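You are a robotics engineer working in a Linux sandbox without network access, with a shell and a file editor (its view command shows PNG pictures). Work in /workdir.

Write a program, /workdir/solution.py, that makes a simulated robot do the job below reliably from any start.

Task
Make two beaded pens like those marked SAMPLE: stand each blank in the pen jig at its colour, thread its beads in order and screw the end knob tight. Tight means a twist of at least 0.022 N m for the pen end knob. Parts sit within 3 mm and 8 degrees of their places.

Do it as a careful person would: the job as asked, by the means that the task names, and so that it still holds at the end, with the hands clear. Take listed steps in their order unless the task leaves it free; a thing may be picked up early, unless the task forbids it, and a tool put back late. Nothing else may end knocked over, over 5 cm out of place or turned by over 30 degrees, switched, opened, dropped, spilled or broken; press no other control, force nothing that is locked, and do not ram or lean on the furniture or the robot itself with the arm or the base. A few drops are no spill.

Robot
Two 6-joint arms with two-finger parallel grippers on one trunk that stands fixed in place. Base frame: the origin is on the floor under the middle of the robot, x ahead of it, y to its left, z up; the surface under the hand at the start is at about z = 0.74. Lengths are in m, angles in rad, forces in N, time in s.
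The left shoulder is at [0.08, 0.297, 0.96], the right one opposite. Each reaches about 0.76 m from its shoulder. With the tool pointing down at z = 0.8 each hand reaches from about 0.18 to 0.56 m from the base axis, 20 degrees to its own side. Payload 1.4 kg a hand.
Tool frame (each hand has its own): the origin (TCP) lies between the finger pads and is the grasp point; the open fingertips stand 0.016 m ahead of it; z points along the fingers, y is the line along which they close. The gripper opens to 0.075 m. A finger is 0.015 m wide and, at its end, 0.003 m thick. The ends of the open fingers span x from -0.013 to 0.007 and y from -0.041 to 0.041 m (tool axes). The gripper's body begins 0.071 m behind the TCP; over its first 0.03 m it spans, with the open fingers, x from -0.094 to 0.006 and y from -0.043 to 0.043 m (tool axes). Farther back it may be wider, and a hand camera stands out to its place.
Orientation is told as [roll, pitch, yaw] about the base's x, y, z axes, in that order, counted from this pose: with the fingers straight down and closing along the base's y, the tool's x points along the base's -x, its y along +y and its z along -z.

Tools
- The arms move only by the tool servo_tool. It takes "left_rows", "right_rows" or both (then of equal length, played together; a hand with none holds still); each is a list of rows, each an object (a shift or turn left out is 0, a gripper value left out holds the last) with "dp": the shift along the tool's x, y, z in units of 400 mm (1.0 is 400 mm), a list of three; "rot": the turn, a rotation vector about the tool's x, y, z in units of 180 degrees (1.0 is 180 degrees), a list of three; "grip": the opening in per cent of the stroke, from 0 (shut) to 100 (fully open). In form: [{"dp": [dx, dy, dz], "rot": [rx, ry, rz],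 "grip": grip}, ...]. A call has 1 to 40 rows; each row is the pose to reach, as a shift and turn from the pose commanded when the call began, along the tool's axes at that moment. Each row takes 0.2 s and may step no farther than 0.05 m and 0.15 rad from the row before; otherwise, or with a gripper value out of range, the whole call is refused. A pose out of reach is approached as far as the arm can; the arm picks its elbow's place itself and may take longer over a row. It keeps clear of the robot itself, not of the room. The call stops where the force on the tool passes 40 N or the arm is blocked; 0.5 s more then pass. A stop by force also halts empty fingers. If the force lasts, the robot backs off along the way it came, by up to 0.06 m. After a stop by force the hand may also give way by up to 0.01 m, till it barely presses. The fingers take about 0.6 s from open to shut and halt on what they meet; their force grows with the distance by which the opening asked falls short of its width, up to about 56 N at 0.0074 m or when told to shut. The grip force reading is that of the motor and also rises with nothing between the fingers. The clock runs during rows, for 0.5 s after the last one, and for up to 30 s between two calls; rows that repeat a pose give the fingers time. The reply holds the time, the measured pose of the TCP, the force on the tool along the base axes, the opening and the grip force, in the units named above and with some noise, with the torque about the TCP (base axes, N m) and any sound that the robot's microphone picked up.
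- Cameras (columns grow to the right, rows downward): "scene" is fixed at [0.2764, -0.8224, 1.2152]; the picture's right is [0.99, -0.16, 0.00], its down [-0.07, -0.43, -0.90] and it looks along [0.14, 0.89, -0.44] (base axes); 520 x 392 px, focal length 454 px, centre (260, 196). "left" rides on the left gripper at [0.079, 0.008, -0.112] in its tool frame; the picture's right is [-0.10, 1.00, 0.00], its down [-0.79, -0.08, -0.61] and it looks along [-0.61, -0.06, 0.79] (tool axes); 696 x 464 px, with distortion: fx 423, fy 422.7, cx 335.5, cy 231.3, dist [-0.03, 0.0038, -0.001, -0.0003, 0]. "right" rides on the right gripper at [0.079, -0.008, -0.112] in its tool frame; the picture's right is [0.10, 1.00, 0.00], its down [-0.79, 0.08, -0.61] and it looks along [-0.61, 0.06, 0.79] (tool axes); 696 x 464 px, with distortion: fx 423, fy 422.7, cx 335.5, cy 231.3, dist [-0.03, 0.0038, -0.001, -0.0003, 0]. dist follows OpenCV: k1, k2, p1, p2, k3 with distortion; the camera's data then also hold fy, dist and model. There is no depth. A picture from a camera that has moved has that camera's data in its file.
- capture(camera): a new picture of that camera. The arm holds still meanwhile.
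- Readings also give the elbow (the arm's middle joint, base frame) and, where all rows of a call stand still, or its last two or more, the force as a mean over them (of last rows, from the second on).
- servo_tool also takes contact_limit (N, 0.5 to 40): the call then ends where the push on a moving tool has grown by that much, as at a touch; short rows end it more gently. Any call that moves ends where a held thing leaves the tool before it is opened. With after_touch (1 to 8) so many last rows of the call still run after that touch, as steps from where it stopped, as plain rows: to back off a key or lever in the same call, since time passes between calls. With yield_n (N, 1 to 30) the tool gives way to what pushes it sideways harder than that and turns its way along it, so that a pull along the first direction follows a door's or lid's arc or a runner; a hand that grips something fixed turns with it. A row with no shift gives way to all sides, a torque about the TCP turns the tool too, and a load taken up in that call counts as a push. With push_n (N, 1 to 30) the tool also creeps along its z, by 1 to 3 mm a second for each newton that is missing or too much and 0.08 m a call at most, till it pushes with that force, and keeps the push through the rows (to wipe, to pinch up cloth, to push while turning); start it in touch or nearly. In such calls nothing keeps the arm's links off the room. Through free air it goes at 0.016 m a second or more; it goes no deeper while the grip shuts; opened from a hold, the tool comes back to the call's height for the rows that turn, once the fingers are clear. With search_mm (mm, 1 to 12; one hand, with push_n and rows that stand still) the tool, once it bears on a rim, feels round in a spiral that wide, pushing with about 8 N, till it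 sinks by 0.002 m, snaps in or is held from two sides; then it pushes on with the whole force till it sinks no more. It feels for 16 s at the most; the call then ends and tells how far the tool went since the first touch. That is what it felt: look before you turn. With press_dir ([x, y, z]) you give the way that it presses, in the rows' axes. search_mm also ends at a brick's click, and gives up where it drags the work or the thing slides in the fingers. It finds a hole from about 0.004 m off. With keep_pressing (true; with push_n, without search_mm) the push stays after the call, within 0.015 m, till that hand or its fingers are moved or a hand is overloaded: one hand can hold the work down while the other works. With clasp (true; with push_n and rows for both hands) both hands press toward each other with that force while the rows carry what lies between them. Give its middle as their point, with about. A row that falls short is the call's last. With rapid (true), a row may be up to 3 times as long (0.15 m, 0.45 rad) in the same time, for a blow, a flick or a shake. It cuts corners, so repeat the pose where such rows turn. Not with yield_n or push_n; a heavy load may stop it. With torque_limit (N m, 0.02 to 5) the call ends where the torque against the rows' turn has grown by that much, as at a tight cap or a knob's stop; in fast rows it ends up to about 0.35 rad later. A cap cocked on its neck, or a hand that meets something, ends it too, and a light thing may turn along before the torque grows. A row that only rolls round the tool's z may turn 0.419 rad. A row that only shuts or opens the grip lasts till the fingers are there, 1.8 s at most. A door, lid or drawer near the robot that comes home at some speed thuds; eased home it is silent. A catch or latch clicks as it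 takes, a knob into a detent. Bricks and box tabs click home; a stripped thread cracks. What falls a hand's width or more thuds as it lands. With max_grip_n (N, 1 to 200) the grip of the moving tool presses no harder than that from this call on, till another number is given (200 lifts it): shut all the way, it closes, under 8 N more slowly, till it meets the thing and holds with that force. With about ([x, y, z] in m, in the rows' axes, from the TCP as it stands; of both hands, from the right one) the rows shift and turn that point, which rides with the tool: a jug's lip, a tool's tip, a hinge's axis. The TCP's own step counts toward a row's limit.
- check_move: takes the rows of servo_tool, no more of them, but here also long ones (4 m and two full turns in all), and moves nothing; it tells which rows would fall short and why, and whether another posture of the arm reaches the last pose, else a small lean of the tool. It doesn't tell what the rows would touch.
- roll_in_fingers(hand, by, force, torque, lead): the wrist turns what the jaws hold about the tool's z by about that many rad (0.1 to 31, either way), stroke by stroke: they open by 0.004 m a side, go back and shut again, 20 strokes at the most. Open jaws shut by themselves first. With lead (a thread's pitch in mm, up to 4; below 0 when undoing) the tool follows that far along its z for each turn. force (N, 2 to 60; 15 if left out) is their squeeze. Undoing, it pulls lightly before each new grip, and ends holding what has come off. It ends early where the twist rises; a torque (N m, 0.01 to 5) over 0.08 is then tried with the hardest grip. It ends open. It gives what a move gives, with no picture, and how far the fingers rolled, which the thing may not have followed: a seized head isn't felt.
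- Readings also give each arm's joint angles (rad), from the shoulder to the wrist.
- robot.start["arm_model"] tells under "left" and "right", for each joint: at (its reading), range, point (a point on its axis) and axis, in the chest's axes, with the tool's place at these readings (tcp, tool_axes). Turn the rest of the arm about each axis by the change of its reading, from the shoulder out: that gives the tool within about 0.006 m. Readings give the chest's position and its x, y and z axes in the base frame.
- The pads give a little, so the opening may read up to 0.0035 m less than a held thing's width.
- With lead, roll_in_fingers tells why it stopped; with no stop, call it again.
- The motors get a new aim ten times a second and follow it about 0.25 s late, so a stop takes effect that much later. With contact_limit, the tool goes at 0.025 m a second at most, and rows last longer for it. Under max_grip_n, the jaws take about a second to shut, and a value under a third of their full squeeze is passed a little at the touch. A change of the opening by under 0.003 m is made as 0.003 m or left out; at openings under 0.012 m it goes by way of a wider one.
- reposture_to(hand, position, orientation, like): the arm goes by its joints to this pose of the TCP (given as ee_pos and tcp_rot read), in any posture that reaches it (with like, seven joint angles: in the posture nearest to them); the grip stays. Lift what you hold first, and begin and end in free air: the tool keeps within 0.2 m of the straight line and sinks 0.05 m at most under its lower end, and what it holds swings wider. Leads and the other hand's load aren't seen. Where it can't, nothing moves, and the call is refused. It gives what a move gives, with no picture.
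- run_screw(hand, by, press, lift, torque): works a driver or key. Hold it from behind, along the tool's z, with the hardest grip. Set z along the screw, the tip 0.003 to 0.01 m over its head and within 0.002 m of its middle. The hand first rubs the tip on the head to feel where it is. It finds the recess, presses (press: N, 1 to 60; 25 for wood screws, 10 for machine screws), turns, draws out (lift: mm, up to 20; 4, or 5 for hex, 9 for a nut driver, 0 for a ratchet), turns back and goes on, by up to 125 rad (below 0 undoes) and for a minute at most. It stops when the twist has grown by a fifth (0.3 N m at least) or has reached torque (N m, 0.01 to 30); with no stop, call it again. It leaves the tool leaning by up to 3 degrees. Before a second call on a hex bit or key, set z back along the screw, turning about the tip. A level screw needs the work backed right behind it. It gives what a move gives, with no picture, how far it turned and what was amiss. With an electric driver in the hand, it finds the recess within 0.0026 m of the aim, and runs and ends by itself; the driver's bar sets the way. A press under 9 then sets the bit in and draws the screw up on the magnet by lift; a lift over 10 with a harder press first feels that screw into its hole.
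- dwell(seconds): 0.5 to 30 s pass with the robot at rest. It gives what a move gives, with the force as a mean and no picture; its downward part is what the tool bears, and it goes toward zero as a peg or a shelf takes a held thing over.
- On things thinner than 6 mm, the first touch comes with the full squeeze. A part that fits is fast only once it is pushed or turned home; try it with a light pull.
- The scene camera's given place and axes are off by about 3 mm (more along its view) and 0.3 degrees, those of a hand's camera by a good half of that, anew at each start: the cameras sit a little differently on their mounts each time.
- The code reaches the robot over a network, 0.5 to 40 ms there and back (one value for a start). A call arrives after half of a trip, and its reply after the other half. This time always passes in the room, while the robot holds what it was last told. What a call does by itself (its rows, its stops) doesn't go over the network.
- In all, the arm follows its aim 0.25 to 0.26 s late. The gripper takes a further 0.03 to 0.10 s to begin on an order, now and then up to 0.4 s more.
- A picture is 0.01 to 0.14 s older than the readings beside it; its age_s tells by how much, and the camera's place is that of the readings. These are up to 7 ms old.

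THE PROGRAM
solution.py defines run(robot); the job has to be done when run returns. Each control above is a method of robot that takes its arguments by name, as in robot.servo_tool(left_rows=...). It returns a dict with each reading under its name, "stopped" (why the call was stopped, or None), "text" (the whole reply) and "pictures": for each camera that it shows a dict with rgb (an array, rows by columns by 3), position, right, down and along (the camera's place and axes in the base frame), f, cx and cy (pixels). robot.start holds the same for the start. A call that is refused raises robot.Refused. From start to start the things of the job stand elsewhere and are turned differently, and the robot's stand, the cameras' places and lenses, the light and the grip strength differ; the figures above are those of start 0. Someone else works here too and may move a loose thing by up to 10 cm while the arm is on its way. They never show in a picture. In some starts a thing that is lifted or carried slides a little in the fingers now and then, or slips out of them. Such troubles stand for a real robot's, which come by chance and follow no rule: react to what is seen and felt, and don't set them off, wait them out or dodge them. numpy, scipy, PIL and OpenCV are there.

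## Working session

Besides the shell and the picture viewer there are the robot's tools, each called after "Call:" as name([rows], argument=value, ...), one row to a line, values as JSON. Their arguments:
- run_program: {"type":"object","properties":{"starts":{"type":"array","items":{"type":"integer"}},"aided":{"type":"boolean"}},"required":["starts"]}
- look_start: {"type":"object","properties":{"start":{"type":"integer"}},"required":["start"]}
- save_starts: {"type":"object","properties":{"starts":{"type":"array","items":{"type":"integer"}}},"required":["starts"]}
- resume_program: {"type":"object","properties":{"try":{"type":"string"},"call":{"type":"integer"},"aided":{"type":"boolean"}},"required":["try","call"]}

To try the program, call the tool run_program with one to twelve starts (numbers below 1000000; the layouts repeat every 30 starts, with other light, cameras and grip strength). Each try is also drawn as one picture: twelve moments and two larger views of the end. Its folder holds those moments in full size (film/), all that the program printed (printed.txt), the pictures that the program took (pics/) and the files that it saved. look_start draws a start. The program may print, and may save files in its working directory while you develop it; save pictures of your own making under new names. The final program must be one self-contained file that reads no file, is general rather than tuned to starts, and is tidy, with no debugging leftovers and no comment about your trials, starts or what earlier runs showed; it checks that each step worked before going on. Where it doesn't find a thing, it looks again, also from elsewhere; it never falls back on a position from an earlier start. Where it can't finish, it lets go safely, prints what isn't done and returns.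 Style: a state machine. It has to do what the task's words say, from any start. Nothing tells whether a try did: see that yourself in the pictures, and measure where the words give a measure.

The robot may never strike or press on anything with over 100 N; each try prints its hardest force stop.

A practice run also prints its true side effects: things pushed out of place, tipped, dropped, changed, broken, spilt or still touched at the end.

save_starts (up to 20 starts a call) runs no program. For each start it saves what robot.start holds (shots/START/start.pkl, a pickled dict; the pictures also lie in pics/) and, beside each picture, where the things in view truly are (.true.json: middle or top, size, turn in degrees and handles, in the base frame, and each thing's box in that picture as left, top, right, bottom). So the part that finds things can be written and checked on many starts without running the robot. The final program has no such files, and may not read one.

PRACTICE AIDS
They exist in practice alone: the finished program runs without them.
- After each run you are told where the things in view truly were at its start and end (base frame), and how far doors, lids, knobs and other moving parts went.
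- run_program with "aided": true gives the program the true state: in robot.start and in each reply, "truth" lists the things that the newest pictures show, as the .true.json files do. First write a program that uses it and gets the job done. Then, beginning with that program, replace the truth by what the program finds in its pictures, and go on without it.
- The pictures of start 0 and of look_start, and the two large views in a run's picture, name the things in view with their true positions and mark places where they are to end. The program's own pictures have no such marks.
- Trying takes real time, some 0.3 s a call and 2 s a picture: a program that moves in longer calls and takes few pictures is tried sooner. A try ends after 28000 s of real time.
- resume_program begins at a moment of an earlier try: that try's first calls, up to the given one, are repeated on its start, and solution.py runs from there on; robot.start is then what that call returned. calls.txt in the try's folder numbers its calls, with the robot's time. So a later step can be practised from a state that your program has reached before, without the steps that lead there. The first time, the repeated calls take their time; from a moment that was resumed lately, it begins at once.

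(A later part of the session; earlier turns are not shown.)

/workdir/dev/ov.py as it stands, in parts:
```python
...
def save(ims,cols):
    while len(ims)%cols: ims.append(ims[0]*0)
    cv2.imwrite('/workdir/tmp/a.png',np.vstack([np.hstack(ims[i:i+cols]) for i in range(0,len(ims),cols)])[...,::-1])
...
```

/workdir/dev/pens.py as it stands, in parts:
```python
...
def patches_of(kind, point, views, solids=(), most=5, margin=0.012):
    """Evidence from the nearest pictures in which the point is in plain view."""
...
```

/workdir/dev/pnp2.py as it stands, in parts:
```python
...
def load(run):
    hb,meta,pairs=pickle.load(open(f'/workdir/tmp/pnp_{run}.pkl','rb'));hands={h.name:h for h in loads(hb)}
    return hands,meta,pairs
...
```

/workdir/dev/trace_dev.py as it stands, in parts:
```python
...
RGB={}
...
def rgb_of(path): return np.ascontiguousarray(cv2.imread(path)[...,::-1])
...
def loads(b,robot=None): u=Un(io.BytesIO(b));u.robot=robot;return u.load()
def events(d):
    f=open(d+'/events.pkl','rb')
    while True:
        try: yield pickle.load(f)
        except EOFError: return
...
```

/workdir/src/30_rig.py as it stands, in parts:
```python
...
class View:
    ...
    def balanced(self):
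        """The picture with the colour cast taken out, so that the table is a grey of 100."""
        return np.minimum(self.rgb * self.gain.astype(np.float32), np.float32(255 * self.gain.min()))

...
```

```bash
cd /workdir; cat dev/m.py | head -40; ls runs/049_start54/pics | sed -n 1,90p | tr '\n' ' '; cat src/50_parts*
```

```text
import sys,cv2,numpy as np,glob
# m.py run cols scale calls...   (upright hand pictures of a traced run)
run=glob.glob(f'/workdir/runs/{sys.argv[1]}*')[0];cols,sc=int(sys.argv[2]),float(sys.argv[3]);ims=[]
have=sorted(int(f.split('/')[-1][:-4]) for f in glob.glob(run+'/v/*.jpg'));calls=[]
for a in sys.argv[4:]:
    lo,hi=(a.split('-')*2)[:2];calls+=[c for c in have if int(lo)<=c<=int(hi)]
for c in calls:
    im=cv2.resize(cv2.imread(f'{run}/v/{c}.jpg')[::-1,::-1],None,fx=sc,fy=sc,interpolation=cv2.INTER_CUBIC if sc>1 else cv2.INTER_AREA)
    cv2.putText(im,str(c),(4,16),0,.55,(0,255,255),1);ims.append(im)
while len(ims)%cols: ims.append(ims[0]*0)
cv2.imwrite('/workdir/tmp/a.png',np.vstack([np.hstack(ims[i:i+cols]) for i in range(0,len(ims),cols)]))
000_left.json 000_left.png 000_right.json 000_right.png 000_scene.json 000_scene.png 003_left.json 003_left.png 004_right.json 004_right.png 007_left.json 007_left.png 008_right.json 008_right.png 010_left.json 010_left.png 011_right.json 011_right.png 013_left.json 013_left.png 014_right.json 014_right.png 017_left.json 017_left.png 018_right.json 018_right.png 020_left.json 020_left.png 021_right.json 021_right.png 023_left.json 023_left.png 024_right.json 024_right.png 027_left.json 027_left.png 028_right.json 028_right.png 030_left.json 030_left.png 031_right.json 031_right.png 033_left.json 033_left.png 034_right.json 034_right.png 037_left.json 037_left.png 038_right.json 038_right.png 040_left.json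 040_left.png 041_right.json 041_right.png 043_left.json 043_left.png 044_right.json 044_right.png 047_left.json 047_left.png 048_right.json 048_right.png 054_right.json 054_right.png 058_right.json 058_right.png 061_right.json 061_right.png 065_right.json 065_right.png 070_right.json 070_right.png 074_right.json 074_right.png 079_right.json 079_right.png 081_right.json 081_right.png 087_right.json 087_right.png 091_right.json 091_right.png 102_right.json 102_right.png 105_right.json 105_right.png 110_right.json 110_right.png 112_right.json 112_right.png # ---------------------------------------------------------------- parts and their outlines

@dataclass(frozen=True)
class Colour:
    """A range of hue (degrees), saturation and brightness (the table has 100)."""
    hue: float
    spread: float
    pale: float
    vivid: float = 2.0
    dark: float = 22.0
    bright: float = 999.0
    bleaches: bool = False      # in strong light it shows as white

    def likeness(self, hsv):
        off = abs((hsv[..., 0] - self.hue + 180) % 360 - 180)
        terms = [(self.spread - off) / (0.4 * self.spread), (hsv[..., 1] - self.pale) / (0.03 + 0.25 * abs(self.pale)),
                 (self.vivid - hsv[..., 1]) / 0.06, (hsv[..., 2] - self.dark) / (1 + 0.25 * self.dark),
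                 (self.bright - hsv[..., 2]) / (0.3 * self.bright)]
        glare = [(hsv[..., 2] - 135) / 30, (0.2 - hsv[..., 1]) / 0.06]
        return np.maximum(np.clip(terms, 0, 1).prod(0), self.bleaches * np.clip(glare, 0, 1).prod(0)).astype(np.float32)


class Contrast:
    """Stands in for the colour of a colourless part in a hand: lighter than the fingers and unlike the wall behind."""

    @staticmethod
    def likeness(hsv):
        fingers, wall = np.percentile(hsv[..., 2], (15, 70)) + 1
        terms = [(hsv[..., 2] / fingers - 1.4) / 0.4, (abs(hsv[..., 2] / wall - 1) - 0.04) / 0.1]
        return cv2.morphologyEx(np.clip(terms, 0, 1).prod(0).astype(np.float32), cv2.MORPH_OPEN, np.ones((5, 5)))


def lathe(*profile):
    """Points of a solid of revolution from pairs of radius and height in mm."""
    turns = np.arange(18) * 20 * DEG
    return np.array([(r * math.cos(a), r * math.sin(a), z) for r, z in profile for a in turns]) * [1.008 * MM, 1.008 * MM, MM]


def block(size, bevel):
    corners = np.array(list(itertools.product((-0.5, 0.5), repeat=3)))
    return np.vstack([corners * (np.array(size) - 2 * bevel * (1 - face)) for face in np.eye(3)]) * MM


@dataclass(eq=False)
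class Kind:
    """A sort of part: its colour and the points whose hull is its shape, with z along its bore."""
    name: str
    colour: Colour
    points: np.ndarray
    bores: tuple = (-1, 1)      # the ends at which a hole shows
    square: bool = False        # it has to be gripped by opposite faces
    cut: tuple = ()             # the ends at which the shape merely leaves off
    ribbed: bool = False        # it has a ribbed dome
    blank: bool = False
    least: float = 0.55         # a poorer fit than this shows something else

    @property
    def size(self):
        return np.ptp(self.points, axis=0)

    @property
    def middle(self):
        return self.points.min(0) + self.size / 2

    @property
    def height(self):
        return self.size[2]

    @property
    def radius(self):
        return norm(self.points[:, :2]).max()

    def unsteadiness(self, rotations):
        """From 0 where the part lies on a face or on its side to 1 where it needs something to lean on."""
        up = rotations[:, 2]
        steady = (up ** 4).sum(1) if self.square else up[:, 2] ** 4 + (1 - up[:, 2] ** 2) ** 2
        upside_down = np.maximum(-up[:, 2] - 0.2, 0) * (len(self.bores) == 1)
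        return np.sqrt(np.maximum(2 - 2 * steady, 0)) * (self.points is not BALL) * (1 + 2 * self.ribbed) + 10 * upside_down


BALL = lathe(*[(math.sqrt(81 - z * z), z) for z in (-8, -6.2, -3.4, 0, 3.4, 6.2, 8)])
CUBE = block((15, 15, 15), 0.7)
PINK, TEAL = Colour(345, 22, 0.2), Colour(178, 30, 0.2)
WOOD, BRASS = Colour(30, 14, 0.28), Colour(44, 22, 0.16)
WHITE, BLACK, ANY_COLOUR = Colour(0, 999, -1, 0.18, 106), Colour(0, 999, -1, 0.38, 0, 70), Colour(0, 999, -1, dark=-1)
GOLD = Kind('gold spacer', Colour(40, 15, 0.42), lathe((6.6, -4), (8, -2.6), (8, 2.6), (6.6, 4)))
KNOB = Kind('end knob', WHITE, bores=(-1,), ribbed=True, least=0.45,
            points=lathe((6.2, -7.75), (6.9, -7), (6.9, 0.8), (6.2, 3.8), (4.5, 6.1), (2.2, 7.4), (0, 7.75)))
CREAM = Kind('cream ball', Colour(48, 34, 0.055, 0.34, 65, bleaches=True), BALL)
DAISY = Kind('yellow daisy', Colour(52, 19, 0.24), lathe((9, -5), (10.1, -3.8), (10.1, 3.8), (9, 5)))
BARREL = Kind('white barrel', WHITE, lathe((5, -10.5), (6.6, -6.5), (7.4, -2.2), (7.4, 2.2), (6.6, 6.5), (5, 10.5)))
BOOK = Kind('red book', Colour(0, 14, 0.48), block((17.8, 11.8, 21.8), 0.7), square=True)
BEADS = [GOLD, CREAM, DAISY, BARREL, BOOK,
         Kind('pink ball', Colour(340, 19, 0.2, 0.68), BALL),
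         Kind('green ball', Colour(116, 36, 0.2), BALL),
         Kind('blue ball', Colour(218, 24, 0.3), BALL),
         Kind('purple cube', Colour(270, 26, 0.26), CUBE, square=True),
         Kind('orange cube', Colour(24, 12, 0.5), CUBE, square=True)]
PALE = (CREAM, BARREL, KNOB)
LOOKALIKES = PALE + (GOLD, DAISY)       # strong light bleaches them all
# A blank's origin is the middle of its barrel.
BLANK_FOOT, BLANK_COLLAR, BLANK_TIP = -0.049, 0.039, 0.115
BLANKS = {name: Kind(f'{name} blank', colour, lathe((6, -35), (6, 35)), bores=(), blank=True)
          for name, colour in (('pink', PINK), ('teal', TEAL))}
ROD, ROD_MIDDLE = Kind('rod', BRASS, lathe((1.5, -38), (1.5, 38)), bores=()), 0.077 * UP
RINGS = {name: Kind(f'{name} ring', colour, lathe((14, 0)), bores=())
         for name, colour in (('pink', Colour(328, 44, 0.08)), ('teal', TEAL))}
HOLDER = Kind('blank holder', WOOD, block((120, 60, 40), 0), bores=())
BOARD = Kind('bead board', Colour(36, 24, 0.16), block((180, 95, 12), 0), bores=())


def to_hsv(rgb):
    return cv2.cvtColor(np.ascontiguousarray(rgb, np.float32), cv2.COLOR_RGB2HSV)


def blur(image, sigma):
    return cv2.GaussianBlur(image, (0, 0), sigma)


def slopes(image):
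    return [cv2.Sobel(image, cv2.CV_32F, *order, scale=0.125) for order in ((1, 0), (0, 1))]


class Patch:
    """The piece of a picture where a part is expected, seen head-on, as evidence for that kind of part."""
    RAYS = np.stack([np.cos(np.arange(48) * 7.5 * DEG), np.sin(np.arange(48) * 7.5 * DEG)], 1).astype(np.float32)
    SIDES = RAYS[np.arange(48) % 3 != 2] @ rot_z(3.75 * DEG)[:2, :2].astype(np.float32)

    def __init__(self, view, pose, kind, hidden, margin=0.012):
        self.kind, self.middle = kind, kind.middle
        self.points = kind.points - self.middle
        point = pose.apply(self.middle)
        ahead = unit(point - view.camera.p)
        right = unit(np.cross(ahead, UP + 0.001))
        self.frame = Pose(view.camera.p, np.array([right, np.cross(ahead, right), ahead]).T)
        self.close = view.scale(point) > 1.7 / MM
        self.step = max(0.3 * MM, 0.7 / view.scale(point), norm(self.points).max() / 110)
        self.zoom = norm(point - view.camera.p) / self.step
        self.half = int((norm(self.points).max() + margin) / self.step)
        grid = (np.moveaxis(np.mgrid[:2 * self.half + 1, :2 * self.half + 1][::-1], 0, -1) - self.half) * self.step
        pixels = view.project(point + grid @ self.frame.R[:, :2].T)
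        self.rgb = sample(view.balanced(), pixels)
        clear = np.float32(view.inside(pixels, 1) & (sample(np.float32(hidden), pixels) < 0.01))
        inner = blur(cv2.erode(clear, np.ones((3, 3))), 1.0) ** 2
        usual = np.median(self.rgb.max(2)[clear > 0]) if clear.any() else 100
        likeness = kind.colour.likeness(to_hsv(blur(self.rgb, 0.7) * (100 / np.clip(usual, 40, 125))))
        shade = np.log(blur(self.rgb, 1.0) + 12)
        light = shade.mean(2, keepdims=True)
        across, down = slopes(np.dstack([light, 1.5 * (shade - light)]))
        xx, yy, xy = (across * across).sum(2), (down * down).sum(2), (across * down).sum(2)
        peak = cv2.dilate(xx + yy, np.ones((5, 5))) + 0.012 ** 2
        self.edges = np.dstack([(xx - yy) / peak, 2 * xy / peak, *(3.6 * s for s in slopes(blur(likeness, 1.3)))]) * inner[..., None]
        self.grain = np.dstack([blur(self.edges[..., :2], 1.3), light, clear])
        self.area = np.dstack([blur(likeness * clear, 1.5), clear, light])

    def pixels(self, local):
        return (local[..., :2] / local[..., 2:] * self.zoom + self.half).astype(np.float32)

    def outline(self, centres, axes):
        """For each pose: the middle in the patch, and points and normals around the outline."""
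        middle = self.pixels(centres)[:, None]
        corners = self.pixels(centres[:, None] + self.points @ axes.transpose(0, 2, 1)) - middle
        rim = np.take_along_axis(corners, (corners @ self.RAYS.T).argmax(1)[..., None], 1)
        chords = np.roll(rim, -1, 1) - rim
        lengths = norm(chords).astype(float) + 1e-4
        walked = np.cumsum(lengths / lengths.sum(1, keepdims=True))
        wanted = (np.arange(len(rim) * 40) + 0.5) / 40
        k = np.searchsorted(walked, wanted)
        left = (walked[k] - wanted) * np.repeat(lengths.sum(1), 40)
        along = unit(chords.reshape(-1, 2)[k])
        points = (rim + chords).reshape(-1, 2)[k] - left[:, None] * along
        return middle, points.reshape(-1, 40, 2), (along[:, ::-1] * [1, -1]).reshape(-1, 40, 2)

    def colouring(self, centres):
        """For upright parts at these places: the share of the near side that has their colour, less that beside them."""
        near = -unit(level(self.frame.R[:, 2]))
        radius, height = self.kind.size[:2].mean() / 2, self.kind.height
        face = [0.9 * radius * rot_z(turn) @ near + rise * height * UP
                for turn in np.linspace(-0.8, 0.8, 5) for rise in np.linspace(-0.35, 0.35, 5)]
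        beside = [(self.kind.radius + 1.2 * MM) * sign * self.frame.R[:, 0] for sign in (-1, 1)]
        face, beside = (sample(self.area, self.pixels(self.frame.local(centres[:, None] + spots)))[..., 0].mean(1)
                        for spots in (face, beside))
        return face - 0.5 * beside

    @staticmethod
    def across(edges, normal):
        """From 1 where an edge in the picture runs across the normal to -1 where it runs along it."""
        x, y = normal[..., 0], normal[..., 1]
        return (x * x - y * y) * edges[..., 0] + 2 * x * y * edges[..., 1]

    def ribs(self, centres, axes):
        """How well the picture shows a dome with rough ribs above a smoothly shaded skirt, judged along circles."""
        ring, pole = self.RAYS @ axes[:, :, :2].transpose(0, 2, 1), axes[:, None, :, 2]
        score = 0
        for latitude, drop, weight in ((0.7, 0, 0.25), (0.4, 0, 0.2), (0.15, 0, 0.2), (0, 0.5, 0.2), (0, 2.5, -0.4), (0, 5.5, -0.25)):
            outward = math.cos(latitude) * ring + math.sin(latitude) * pole
            points = centres[:, None] + (0.7 - drop) * MM * pole + 6.9 * MM * outward
            facing = np.maximum(-(outward * unit(points)).sum(2) - 0.25, 0)
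            grain = sample(self.grain, self.pixels(points))
            bend = 2 * grain[..., 2] - np.roll(grain[..., 2], 1, 1) - np.roll(grain[..., 2], -1, 1)
            worth = weight * (np.tanh((bend / 0.06) ** 2) - 0.3) - 0.24 * (weight < 0) * self.across(grain, unit(pole[..., :2]))
            score += (worth * grain[..., 3] * facing).sum(1) / (facing.sum(1) + 2)
        return score

    def match(self, positions, rotations):
        """How well the part in each of these poses explains the patch, and how much of its outline is in view."""
        centres, axes = self.frame.local(positions + rotations @ self.middle), self.frame.R.T @ rotations
        middle, rim, normal = self.outline(centres, axes)
        bore = axes[:, :, 2]
        counts = np.ones(rim.shape[:2])
        for end in self.kind.cut:
            counts *= end * (normal * unit(bore[:, None, :2])).sum(2) < 0.3
        if self.kind.ribbed and self.kind.colour is WHITE:      # where it faces down, bright metal mirrors the table
            counts *= np.clip(0.6 - normal[..., 1], 0.3, 1)
        edges = sample(self.edges, middle + rim)
        contour = self.across(edges, normal) - 0.6 * (normal * edges[..., 2:]).sum(2)
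        inside, outside = sample(self.area, middle + 0.65 * rim), sample(self.area, middle + rim + 1.8 * MM / self.step * normal)
        score = ((contour + 0.6 * (inside[..., 0] - outside[..., 0])) * counts).sum(1) / counts.sum(1)
        for end in self.kind.bores:
            mouth = centres + end * self.kind.height / 2 * bore
            facing = np.clip((-end * (bore * unit(mouth)).sum(1) - 0.2) / 0.35, 0, 1)
            ring = self.RAYS[::6] @ axes[:, :, :2].transpose(0, 2, 1)
            hole, land = (sample(self.area, self.pixels(mouth[:, None] + r * ring)) for r in (1.1 * MM, 3.6 * MM))
            dark = np.tanh((land[..., 2] - hole[..., 2].mean(1, keepdims=True)) / 0.25) * land[..., 1] * hole[..., 1]
            score += 0.5 * facing * (np.sort(dark, 1)[:, :6].mean(1) - 0.25 * hole[..., 1].mean(1))
        if self.kind.ribbed and self.close:
            score += self.ribs(centres, axes)
        return score, (sample(self.area, middle + rim)[..., 1] * counts).sum(1) / counts.sum(1)


@dataclass
class Fit:
    pose: Pose
    score: float        # the match, less the doubt about the pose
    quality: float      # the match of what is in view
    seen: float         # the share of the outline that is in view


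def fit_pose(patches, guesses, spread, turn=(0, 0, 0), doubt=None, rounds=9, keep=4):
    """Climb from the best guesses to the pose that the patches show.

    spread maps unit noise to a shift, turn scales the noise about the part's own axes, and
    doubt(positions, rotations) is taken off the match."""
    random = np.random.default_rng(0)

    def judge(positions, rotations):
        score, seen = np.mean([patch.match(positions, rotations) for patch in patches], 0)
        return score - (doubt(positions, rotations) if doubt else 0), score, seen

    positions, rotations = np.array([g.p for g in guesses]), np.array([g.R for g in guesses])
    best = np.argsort(-judge(positions, rotations)[0])[:keep]
    positions, rotations = positions[best], rotations[best]
    brood = 120 // len(best)
    for size in np.geomspace(1, 0.07, rounds):
        noise = random.normal(size=(len(best), brood, 6)) * size
        noise[:, 0] = 0
        noise[:, 1::3, 3:] = 0
        positions = (positions[:, None] + noise[..., :3] @ np.transpose(spread)).reshape(-1, 3)
        rotations = np.repeat(rotations, brood, 0) @ Rotation.from_rotvec(noise[..., 3:].reshape(-1, 3) * turn).as_matrix()
        worth, score, seen = judge(positions, rotations)
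        best = worth.reshape(-1, brood).argmax(1) + brood * np.arange(len(best))
        positions, rotations = positions[best], rotations[best]
    k = worth[best].argmax()
    return Fit(Pose(positions[k], rotations[k]), worth[best[k]], score[best[k]] / max(seen[best[k]], 0.35), seen[best[k]])


def forgiving(patches, fit):
    """The same fit, judged with each picture allowed to be a little off."""
    offsets = np.array([(u, v, 0) for u in np.linspace(-2, 2, 9) for v in np.linspace(-2, 2, 9)])
    gains = []
    for patch in patches:
        score = patch.match(fit.pose.p + MM * offsets @ patch.frame.R.T, np.tile(fit.pose.R, (len(offsets), 1, 1)))[0]
        gains.append((score - 0.02 * norm(offsets) ** 2).max() - score[len(offsets) // 2])
    return Fit(fit.pose, fit.score + np.mean(gains), fit.quality + np.mean(gains) / max(fit.seen, 0.35), fit.seen)


def track(patches, prior, reach, turn=(0, 0, 0), trust=0.25, free=np.eye(3)):
    """Fit a pose that is expected within reach of prior, along the columns of free, and within these turns about its own axes."""
    noise = np.random.default_rng(1).normal(size=(400, 6)) * np.linspace(0, 1, 400)[:, None]
    guesses = [Pose(prior.p + free @ n[:3] * reach / 2, prior.R @ rot_exp(n[3:] * turn)) for n in noise]

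    def doubt(positions, rotations):
        shift = norm(positions - prior.p) / (3 * MM)
        twist = (2 - 2 * rotations[:, :, 2] @ prior.R[:, 2]) / (10 * DEG) ** 2
        return trust * (np.log1p(shift ** 2 / 2) + 0.6 * np.log1p(twist / 2))

    return fit_pose(patches, guesses, 1.5 * MM * free, np.minimum(turn, 0.1), doubt, 11)
```

```bash
cd /workdir; rm -f tmp/a.png; python dev/m.py 049_start54 2 1.0 44-58; cat dev/why.py | head -60; cat dev/tsurvey.py
```

```text
import sys;sys.path.insert(0,'/workdir/dev')
from ov import *
def job_at(run,ck):
    class R: Refused=KeyError
    return loads(open(glob.glob(rundir(run)+'/ck/'+ck+'*')[0],'rb').read(),R())[0]
def report(rig,scene,hand,q,gap,tag):
    other=rig.other(hand);theirs=other.spheres(other.told,other.gap,True);sp=hand.spheres(q,gap,True);space=scene.space()
    d=space.distances(sp);i,j=np.unravel_index(d.argmin(),d.shape);p=hand.pose_at(q)
    print(tag,hand.name,'tcp',p.p*1e3,'yaw%.0f pitch%.0f'%(heading(ahead(p.R))/DEG,math.atan2(p.R[:,2]@ahead(p.R),-p.R[2,2])/DEG),'q',q/DEG,'clear%.1f'%(space.clearance(sp)*1e3),'sphere',i-len(sp),sp[i]*1e3,'solid',space.solids[j]*1e3,'sep%.1f'%(separation(sp,theirs)*1e3))
def dry():
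    def send(s,paths,gaps=None,**o):
        for h,p in paths.items():
            h.told=p[-1].copy();h.read=h.told.copy()
            if gaps and gaps.get(h): h.gap=gaps[h]
    Rig.send=send;Rig.playable=lambda s,h,p:len(p)
import sys;sys.path.insert(0,'/workdir/dev')
from ov import *
S=pickle.load(open('/workdir/tmp/surveys.pkl','rb'));part,of=int(sys.argv[1]),int(sys.argv[2]);only=sys.argv[3:]
for run,c,b in S[part::of]:
    tag=f"{run.split('/')[-1][1:]}:{c}"
    if only and not any(o in tag for o in only): continue
    (s,views),k=loads(b);tr=[];t0=time.time()
    for v in views[::-1]:
        for t in v.truth:
            if all(n!=t['name'] or norm(np.array(p)-t['centre'])>.008 for n,p,_ in tr): tr.append((t['name'],np.array(t['centre']),t['tilt']))
    tr=[t for t in tr if ('bead' in t[0] and 'board' not in t[0] or 'knob' in t[0]) and t[1][2]<.78]
    s.find_loose(views);parts=[p for p in s.parts if not p.kind.blank];msg=[]
    for n,p,t in tr:
        m=[q for q in parts if norm(q.pose.p-p)<.012]
        if not m: msg.append(f'MISS {n} {np.round(p*1e3).astype(int).tolist()} T{t}')
        elif m[0].kind.name not in n: msg.append(f'{n} as {m[0].kind.name} q{m[0].quality:.2f}')
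        elif m[0].quality<.9: msg.append(f'weak {n} q{m[0].quality:.2f}')
    ph=[q for q in parts if all(norm(q.pose.p-p)>.012 for n,p,t in tr)]
    print(tag,'%.0fs'%(time.time()-t0),'; '.join(msg),'| phantoms',' '.join(f'{q.kind.name.split()[0]}{q.quality:.2f}' for q in ph),flush=True)
    rgb_of.cache_clear();RGB.clear()
```

View /workdir/tmp/a.png

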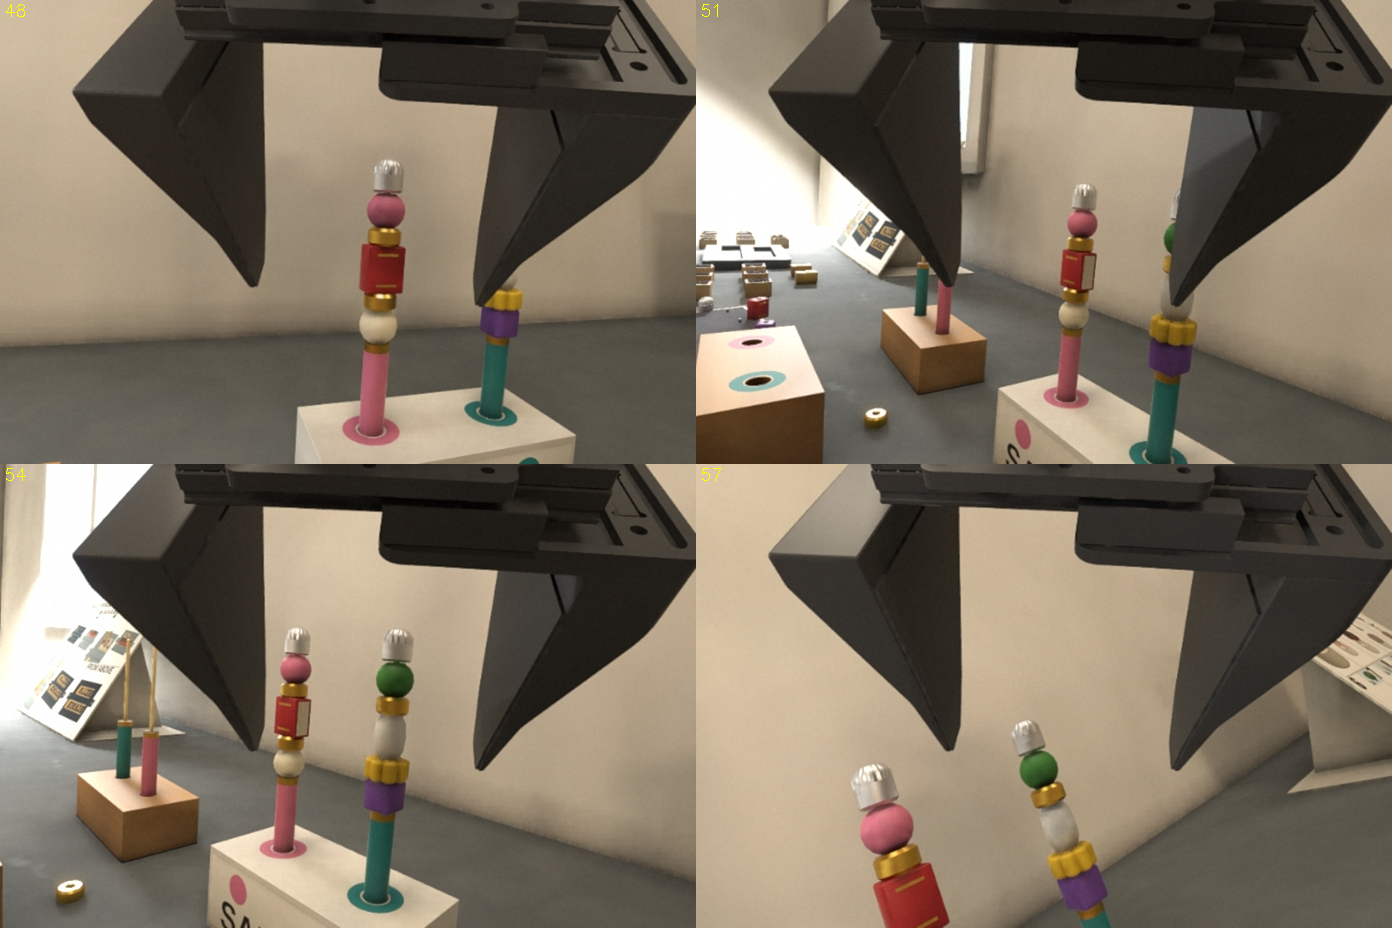

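```bash
cd /workdir; cat dev/ov.py; ls dev; cat dev/trace_dev.py | head -150
```

```text
import sys,glob;sys.path.insert(0,'/workdir/dev')
from trace_dev import *
def rundir(s): return sorted(glob.glob(f'/workdir/runs/{s}*'))[0]
def tile(v,c,shapes,mm=.024,n=300,text=''):
    """crop about c with outlines; shapes: (points,colour)"""
    p=v.project(np.array(c));s=v.scale(np.array(c))*mm
    g=np.stack(np.meshgrid(np.linspace(1,-1,n),np.linspace(1,-1,n)),-1)*s+p
    im=cv2.remap(v.balanced(),g.astype(np.float32),None,cv2.INTER_CUBIC);im=np.uint8(np.clip(255*(np.maximum(im,0)/230)**.75,0,255)).copy()
    for pts,col in shapes:
        q=(1-(v.project(pts)-p)/s)/2*(n-1)
        if len(pts)==1: cv2.drawMarker(im,tuple(np.int32(np.round(q[0])).tolist()),col,cv2.MARKER_CROSS,7)
        else: cv2.polylines(im,[np.int32(np.round(cv2.convexHull(np.float32(q))*16))],True,col,1,cv2.LINE_AA,4)
    cv2.putText(im,f'{getattr(v,"call","")} {text}',(3,13),0,.42,(255,255,0),1);return im
def fingers(v,name):
    t,g=v.tools[name];return [(t.apply(finger_corners(g,s,0,2)),(0,160,255)) for s in(-1,1)]
def save(ims,cols):
    while len(ims)%cols: ims.append(ims[0]*0)
    cv2.imwrite('/workdir/tmp/a.png',np.vstack([np.hstack(ims[i:i+cols]) for i in range(0,len(ims),cols)])[...,::-1])
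def tiles(run,lo,hi,names):
    ims=[]
    for c,st,name,b,r in events(rundir(run)):
        if not lo<=c<=hi or name not in names: continue
        a,k=loads(b);r=loads(r)
        if name=='follow_held':
            part,hand,vs=a[:3]
            for v in vs: ims.append(tile(v,r.pose.p,fingers(v,hand.name)+[(r.pose.apply(part.kind.points),(0,255,0))]+[(r.pose.apply([[0,0,e*part.kind.height/2]]),(0,255,0)) for e in(-1,1)],.05 if part.kind.blank else .024,text=f'held q{r.quality:.2f}'))
        if name=='find_marks':
            for v in a[2]: ims.append(tile(v,r.pose.p,[(r.pose.apply(m.points),(0,255,0)) for m in a[0]],text=f'marks q{r.quality:.2f}'))
        if name=='find_tip':
            for v in a[2]: ims.append(tile(v,r[0],[(m.points+r[0],(0,255,0)) for m in a[0]]+[(a[3],(255,0,255))],text=f'tip q{r[1]:.2f}'))
        if name=='follow_loose' and r:
            v=a[1][-1];ims.append(tile(v,r.p,fingers(v,v.name)+[(r.apply(a[0].kind.points),(0,255,0))],text='loose'))
        if name=='locate':
            for v in a[3]: ims.append(tile(v,a[2],[(r.pose.apply(r.kind.points),(0,255,0))]+[(r.pose.apply([[0,0,e*r.kind.height/2]]),(255,0,255)) for e in r.kind.bores] if r else [],text=f'{a[1].name} '+(f'q{r.quality:.2f}' if r else '-')))
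    return ims
if __name__=='__main__':
    ims=[]
    for spec in sys.argv[3:]:
        run,rng=spec.split(':');lo,hi=(rng.split('-')*2)[:2];ims+=tiles(run,int(lo),int(hi),sys.argv[2].split(','))
    save(ims,int(sys.argv[1]))
__pycache__
base.py
build.sh
collect2.py
crop.py
data.py
ed.py
errs.py
errs2.py
go.sh
kfit.py
knobset.py
lg.sh
m.py
mont.py
ov.py
pens.py
picks.py
pnp.py
pnp2.py
recon.py
reheld.py
sfm.py
sfm2.py
sfm2show.py
tfix.py
tknob.py
tloc.py
tlook.py
tloose.py
tplan.py
tplan2.py
tplan3.py
trace_dev.py
trod.py
tscene.py
tside.py
tsurvey.py
why.py
xp.py
"""dev only: logging, recording and checkpoints around pens.py"""
import weakref,sys,pickle,io,os,time,traceback,functools,importlib.util,shutil
sys.path.insert(0,'/workdir/dev')
import pens as P
from pens import *
np.set_printoptions(precision=1,suppress=True,linewidth=220)
SING={'k:'+k.name:k for k in BEADS+[KNOB,HOLDER,BOARD]+list(BLANKS.values())+list(RINGS.values())};SING['ball']=BALL
BYID={id(v):k for k,v in SING.items()}
RGB={}
class Pk(pickle.Pickler):
    def persistent_id(s,o):
        if id(o) in BYID: return BYID[id(o)]
        if id(o) in RGB: return ('rgb',RGB[id(o)][0])
        if isinstance(o,Proxy): return 'robot'
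@functools.lru_cache(400)
def rgb_of(path): return np.ascontiguousarray(cv2.imread(path)[...,::-1])
class Un(pickle.Unpickler):
    robot=None
    def persistent_load(s,k):
        if k=='robot': return s.robot
        if isinstance(k,tuple):
            a=rgb_of(k[1]);RGB[id(a)]=(k[1],a);return a
        return SING[k]
def dumps(o): b=io.BytesIO();Pk(b).dump(o);return b.getvalue()
def loads(b,robot=None): u=Un(io.BytesIO(b));u.robot=robot;return u.load()
def events(d):
    f=open(d+'/events.pkl','rb')
    while True:
        try: yield pickle.load(f)
        except EOFError: return
class Proxy:
    def __init__(s,r): s.r=r;s.calls=0;s.start=r.start;s.Refused=r.Refused;s.truth=[];s.time=0
    def __getattr__(s,n):
        def f(**k):
            s.calls+=1;r=getattr(s.r,n)(**k);s.time=r.get('time',s.time)
            if n=='capture': s.truth=r.get('truth') or []
            if r.get('stopped'): print('   STOP',s.calls,r['stopped'][:110])
            for l in r.get('text','').split('\n'):
                if 'sound' in l or 'heard' in l: print('   SOUND',s.calls,l)
                elif l.strip() and not l.startswith(('left_','right_','time','chest')) and n!='capture' and 'allow a turn' not in l and 'every row' not in l and 'stops so far' not in l and 'commanded pose is now' not in l: print('   TEXT',s.calls,l[:400])
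            s.keys=list(r)
            return r
        return f
def near(views,kind,p):
    key='knob' if kind is KNOB else kind.name.split()[0]+' pen' if 'blank' in kind.name else kind.name
    c=[t for v in views for t in getattr(v,'truth',[]) if key in t['name']]
    if not c: return '-'
    t=min(c[::-1],key=lambda t:norm(np.array(t['centre'])-p));c=np.array(t['centre'])-.033*UP*('blank' in kind.name)
    return f"e{(p-c)*1e3} T{t['tilt']}"
def tilt(R): return angle_between(R[:,2],UP)/DEG
def main(robot,resume=None,until=None,start=None,quick=False):
    rb=Proxy(robot);os.makedirs('v',exist_ok=True);os.makedirs('ck',exist_ok=True);ev=open('events.pkl','wb');shutil.copy('/workdir/dev/pens.py','pens_used.py')
    out=sys.stdout;sys.stdout=open('log.txt','w',buffering=1)
    look=Rig.look
    def mylook(self,name):
        v=look(self,name);v.truth=rb.truth;v.call=rb.calls;p=os.path.abspath(f'v/{rb.calls}.jpg')
        cv2.imwrite(p,v.rgb[...,::-1],[cv2.IMWRITE_JPEG_QUALITY,97,cv2.IMWRITE_JPEG_SAMPLING_FACTOR,cv2.IMWRITE_JPEG_SAMPLING_FACTOR_444]);RGB[id(v.rgb)]=(p,None);weakref.finalize(v.rgb,RGB.pop,id(v.rgb),None);return v
    Rig.look=mylook
    mv=open('moves.txt','w');send=Rig.send
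    def mysend(s,paths,gaps=None,**o):
        cut=quick and 'torque_limit' in o
        if cut: paths={h:p[:max(1,int(len(p)*.6))] for h,p in paths.items()}
        r=send(s,paths,gaps,**o) or cut and 'torque' or None
        for h in paths: print(rb.calls,h.name[0],len(paths[h]),'t%.1f'%rb.time,'grip',h.pose.apply(GRIP)*1e3,'lag',(h.pose.apply(GRIP)-h.aim.apply(GRIP))*1e3,'dq',np.round((h.read-h.told)/DEG,2).tolist(),'gap%.1f'%(h.gap*1e3),'F',s.reply[h.name+'_contact_force'],o or '',file=mv,flush=True)
        return r
    Rig.send=mysend
    def rec(owner,name,show):
        f=getattr(owner,name)
        def g(*a,**k):
            b=dumps((a,k));r=None
            try: r=f(*a,**k);return r
            finally:
                pickle.dump((rb.calls,job.state.value,name,b,dumps(r)),ev);ev.flush()
                try: t=show(r,*a,**k) if r is not None else 'None'
                except Exception as e: t=repr(e)
                if t: print(f'   {rb.calls} {name}',t)
        setattr(owner,name,g)
    rec(P,'register',lambda r,v,h,o:f'{r}')
    rec(P,'follow_held',lambda r,p,h,vs,*a:f'n{len(vs)} q{r.quality:.2f} seen{r.seen:.2f} loc{p.pose.p*1e3} tilt{tilt(r.pose.R):.1f} {near(vs,p.kind,r.pose.p)}')
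    rec(P,'follow_loose',lambda r,p,vs,*a:f'd{(r.p-p.pose.p)*1e3} {near(vs,p.kind,r.p)}')
    rec(P,'find_marks',lambda r,m,p,vs,*a,**k:f'{m[0].name} q{r.quality:.2f} seen{r.seen:.2f} d{(r.pose.p-p)*1e3} at{r.pose.p*1e3}'+(f' foot{(job.foot-r.pose.p)*1e3}' if job.held else ''))
    rec(P,'find_tip',lambda r,m,p,vs,*a:f'q{r[1]:.2f} d{(r[0]-p)*1e3} at{r[0]*1e3} foot{(job.foot-r[0])*1e3}')
    rec(Scene,'shows_part',lambda r,s,n,i,vs:f'{n} {i} {r}')
    rec(Scene,'read_sample',lambda r,s,n,vs:' '.join(k.name for k in r))
    rec(Scene,'find_loose',None)
    loc=Scene.locate
    rec(Scene,'locate_blank',lambda r,s,g,vs:f'q{r.quality:.2f} {near(vs,r.kind,r.pose.p)}')
    def myloc(s,k,p,vs):
        if len(vs)>5: return loc(s,k,p,vs)
        b=dumps(((s,k,p,vs),{}));r=loc(s,k,p,vs);pickle.dump((rb.calls,job.state.value,'locate',b,dumps(r)),ev)
        print(f'   {rb.calls} locate',k.name,r and f'q{r.quality:.2f} at{r.pose.p*1e3} tilt{tilt(r.pose.R):.0f} {near(vs,k,r.pose.p)}');return r
    Scene.locate=myloc
    gr=Planner.grasps
    def mygr(s,p,n,direct_only=False):
      for g in gr(s,p,n,direct_only):
        if not direct_only:
            def yp(R): return f'{heading(ahead(R))/DEG:.0f}/{math.atan2(R[:,2]@ahead(R),-R[2,2])/DEG:.0f}'
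            print('   grasp',g and f'{g.hand.name} {yp(g.pose.R)} g{(g.gap-g.width)*1e3:.0f} z{g.pose.apply(GRIP)[2]*1e3:.0f}>'+('RELAY' if g.delivery is None else yp(g.delivery)))
        yield g
    Planner.grasps=mygr
    st=Rig.settle
    def myst(s,h,g,*a,**k):
        c=rb.calls;r=st(s,h,g,*a,**k);print(f'   {rb.calls} settle n{rb.calls-c} miss{(h.pose.p-g.p)*1e3}'+' RAISED'*(r is not g));return r
    Rig.settle=myst
    gp=Rig.grip
    def mygp(s,h,gap,**k):
        gp(s,h,gap,**k)
        if gap==0 and (job.state.value!='tighten' or k.get('max_grip_n')==22): print(f'   {rb.calls} grip {h.gap*1e3:.1f} F{s.reply[h.name+"_grip_force"]} z{h.pose.apply(GRIP)[2]*1e3:.1f}')
    Rig.grip=mygp
    if resume:
        job,rb.calls=loads(open(resume,'rb').read(),rb);job.rig.note(robot.start)
    if resume:
        for k,v in dict(errands=[],retried=False,misses=0,seated=None).items(): job.__dict__.setdefault(k,v)
        for h in job.rig.hands: h.__dict__.setdefault('adrift',False)
    else: job=Job(rb)
    if start: start(job)
    t0=time.time();log=[]
    while job.state is not State.DONE:
        open(f'ck/{rb.calls}_{job.state.value}.pkl','wb').write(dumps((job,rb.calls)))
        if until and until(job): break
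        if job.state is not State.CHOOSE: print(f'== {rb.calls} {job.state.value} {job.step} t{rb.time:.0f} real{time.time()-t0:.0f}',flush=True)
        s=job.state;n=sum(job.setbacks.values());c=rb.calls
        try: job.advance()
        except Exception: traceback.print_exc(file=sys.stdout);break
        if sum(job.setbacks.values())>n: log.append(f'{c}:{s.value}{job.step}')
    job.report()
    sys.stdout=out
    print(*[l[:150] for l in open('log.txt').read().split('\n') if l and l[0] not in ' =' and not l.startswith(('The ','Not done'))][:8],sep='\n')
    print('SUM calls',rb.calls,'t',int(rb.time),'real',int(time.time()-t0),'pens',{k:len(v) for k,v in job.scene.pens.items()},'tight',job.tight,'setbacks',log)
```

```bash
cd /workdir; cat > dev/collect3.py <<'E'
import sys;sys.path.insert(0,'/workdir/dev')
from ov import *
out=[]
for d in sorted(glob.glob('/workdir/runs/0*')):
    if not os.path.exists(d+'/events.pkl'): continue
    try:
        for c,st,name,b,r in events(d):
            if c>200: break
            if name=='read_sample':
                try:
                    (s,n,vs),k=loads(b);vs[0].balanced();out.append((d.split('/')[-1],c,n,b))
                except Exception as e: print(d,c,repr(e)[:80])
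                rgb_of.cache_clear();RGB.clear()
    except Exception as e: print(d,repr(e)[:80])
pickle.dump(out,open('/workdir/tmp/samples.pkl','wb'));print(len(out),sorted({o[0][4:] for o in out}))
E
timeout 550 python dev/collect3.py | tail -20; cat src/30_rig.py | sed -n 1,110p
```

```text
122 ['start0', 'start1', 'start10', 'start13', 'start16', 'start17', 'start18', 'start2', 'start20', 'start22', 'start28', 'start3', 'start30', 'start31', 'start33', 'start34', 'start35', 'start36', 'start37', 'start38', 'start39', 'start4', 'start41', 'start42', 'start43', 'start44', 'start45', 'start47', 'start48', 'start49', 'start5', 'start50', 'start51', 'start52', 'start53', 'start54', 'start55', 'start56', 'start60', 'start61', 'start62', 'start63', 'start65', 'start67', 'start7', 'start70', 'start76', 'start78', 'start8', 'start9', 'start97']
# ---------------------------------------------------------------- pictures and motion

class View:
    """A picture, the pose of its camera and where the hands were."""

    def __init__(self, picture, name, hands):
        self.name = name
        self.rgb = np.asarray(picture['rgb'])
        self.focal = np.array([picture['f'], picture.get('fy', picture['f'])])
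        self.centre = np.array([picture['cx'], picture['cy']])
        self.dist = np.array(picture.get('dist', np.zeros(5)), float)
        axes = Rotation.from_matrix(np.array([picture[k] for k in ('right', 'down', 'along')]).T).as_matrix()
        self.camera = Pose(np.array(picture['position'], float), axes)
        self.arms = {h.name: (h.read.copy(), h.lag, h.gap) for h in hands}
        self.tools = {}
        self.place(hands)

    def place(self, hands):
        """Work out the true poses of the tools and of the camera from the calibration."""
        for hand in hands:
            q, lag, gap = self.arms[hand.name]
            self.tools[hand.name] = (hand.pose_at(q, lag), gap)
            if hand.name == self.name:
                self.camera = self.tools[hand.name][0] @ hand.mount
                self.gain = hand.gain

    def shift(self, shift):
        tool, gap = self.tools[self.name]
        self.camera, self.tools[self.name] = self.camera.shifted(shift), (tool.shifted(shift), gap)

    def balanced(self):
        """The picture with the colour cast taken out, so that the table is a grey of 100."""
        return np.minimum(self.rgb * self.gain.astype(np.float32), np.float32(255 * self.gain.min()))

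    def project(self, points):
        local = self.camera.local(points)
        xy = np.clip(local[..., :2] / np.maximum(local[..., 2:], 5 * MM), -2, 2)
        x, y = xy[..., 0], xy[..., 1]
        k1, k2, p1, p2, _ = self.dist
        r2 = x * x + y * y
        radial = 1 + k1 * r2 + k2 * r2 * r2
        bent = np.stack([x * radial + 2 * p1 * x * y + p2 * (r2 + 2 * x * x),
                         y * radial + p1 * (r2 + 2 * y * y) + 2 * p2 * x * y], -1)
        return bent * self.focal + self.centre

    def sight(self, pixels):
        """Unit directions of pixels in the camera's axes."""
        pixels = np.asarray(pixels, float)
        xy = cv2.undistortPoints(((pixels - self.centre) / self.focal).reshape(-1, 1, 2), np.eye(3), self.dist)
        xy = xy.reshape(pixels.shape)
        return unit(np.concatenate([xy, np.ones_like(xy[..., :1])], -1))

    def rays(self, pixels):
        return self.sight(pixels) @ self.camera.R.T

    def at_height(self, pixels, z):
        rays = self.rays(pixels)
        return self.camera.p + rays * ((z - self.camera.p[2]) / np.minimum(rays[..., 2:], -1e-3))

    def scale(self, point):
        """Pixels per metre at a point."""
        return self.focal[0] / max(self.camera.local(point)[2], 0.01)

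    def inside(self, pixels, border=0):
        size = np.array(self.rgb.shape[1::-1])
        return ((pixels >= border) & (pixels <= size - 1 - border)).all(-1)

    def mask(self, solids, grow=0):
        """The pixels that these convex solids, each given by its corners, cover."""
        mask = np.zeros(self.rgb.shape[:2], np.uint8)
        for corners in solids:
            if (self.camera.local(corners)[:, 2] > 0.01).all():
                hull = cv2.convexHull(self.project(corners).astype(np.float32))
                cv2.fillConvexPoly(mask, np.int32(np.round(hull * 16)), 1, shift=4)
        if grow:
            mask = cv2.dilate(mask, cv2.getStructuringElement(cv2.MORPH_ELLIPSE, (2 * grow + 1,) * 2))
        return mask > 0

    def cover(self, grow=0, but=()):
        """The pixels that the grippers hide, but for some fingers, each given as its hand's name and its side."""
        solids = []
        for name, (tool, gap) in self.tools.items():
            own = [finger_corners(gap, sign, i, i + 2) for sign in (-1, 1) if (name, sign) not in but
                   for i in range(len(FINGER_SECTIONS) - 1)]
            own.append(np.array(list(itertools.product((-0.094, 0.009), (-0.05, 0.05), (-0.06, -0.09)))))
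            if name != self.name:
                own.append(np.array(list(itertools.product((-0.075, -0.013), (-0.03, 0.03), (-0.09, -0.24)))))
            solids += [tool.apply(corners) for corners in own]
        return self.mask(solids, grow)

    def table_colour(self):
        """The usual colour of the table in this picture; None where it shows too little of it."""
        pixels = np.moveaxis(np.mgrid[4:self.rgb.shape[1]:8, 4:self.rgb.shape[0]:8], 0, -1).reshape(-1, 2)
        x, y, _ = self.at_height(pixels, TABLE).T
        pixels = pixels[(x > 0.24) & (x < 0.74) & (abs(y) < 0.55) & ~self.cover(6)[pixels[:, 1], pixels[:, 0]]]
        return np.median(self.rgb[pixels[:, 1], pixels[:, 0]], 0) + 0.5 if len(pixels) > 100 else None


class Rig:
    """Sends joint paths to the robot as tool rows and keeps track of its readings."""

    def __init__(self, robot):
        self.robot = robot
        chest = np.array([0.0, 0.0, round(robot.start['chest position'][2], 2)])
        self.hands = [Hand('left', chest), Hand('right', chest)]
        self.left, self.right = self.hands
        self.thuds = 0      # things heard to fall
        self.note(robot.start)
        for hand in self.hands:
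            hand.told = hand.read.copy()
```

```bash
cd /workdir; cat > dev/tsample.py <<'E'
import sys;sys.path.insert(0,'/workdir/dev')
from ov import *
S=pickle.load(open('/workdir/tmp/samples.pkl','rb'))
ims=[];seen=set()
for run,c,n,b in S:
    if (run[4:],n) in seen or n!=sys.argv[1]: continue
    seen.add((run[4:],n))
    (s,n,vs),k=loads(b)
    collar=s.samples[n]+BLANK_COLLAR*UP
    ps=patches_of(CREAM,collar+STACK/2*UP,vs,most=6,margin=0.042)
    row=[]
    for p in ps[:4]:
        im=np.uint8(np.clip(255*(np.maximum(p.rgb,0)/230)**.75,0,255));h=im.shape[0];w=int(h*.17)
        row.append(cv2.resize(im[:,h//2-w:h//2+w],(44,130),interpolation=cv2.INTER_AREA))
    while len(row)<4: row.append(np.zeros((130,44,3),np.uint8))
    im=np.hstack(row+[np.full((130,4,3),255,np.uint8)]).copy();cv2.putText(im,run[9:],(2,10),0,.4,(255,255,0),1);ims.append(im)
    rgb_of.cache_clear();RGB.clear()
save(ims,8)
E
rm -f tmp/a.png; python dev/tsample.py teal
```

```text
(no output)
```

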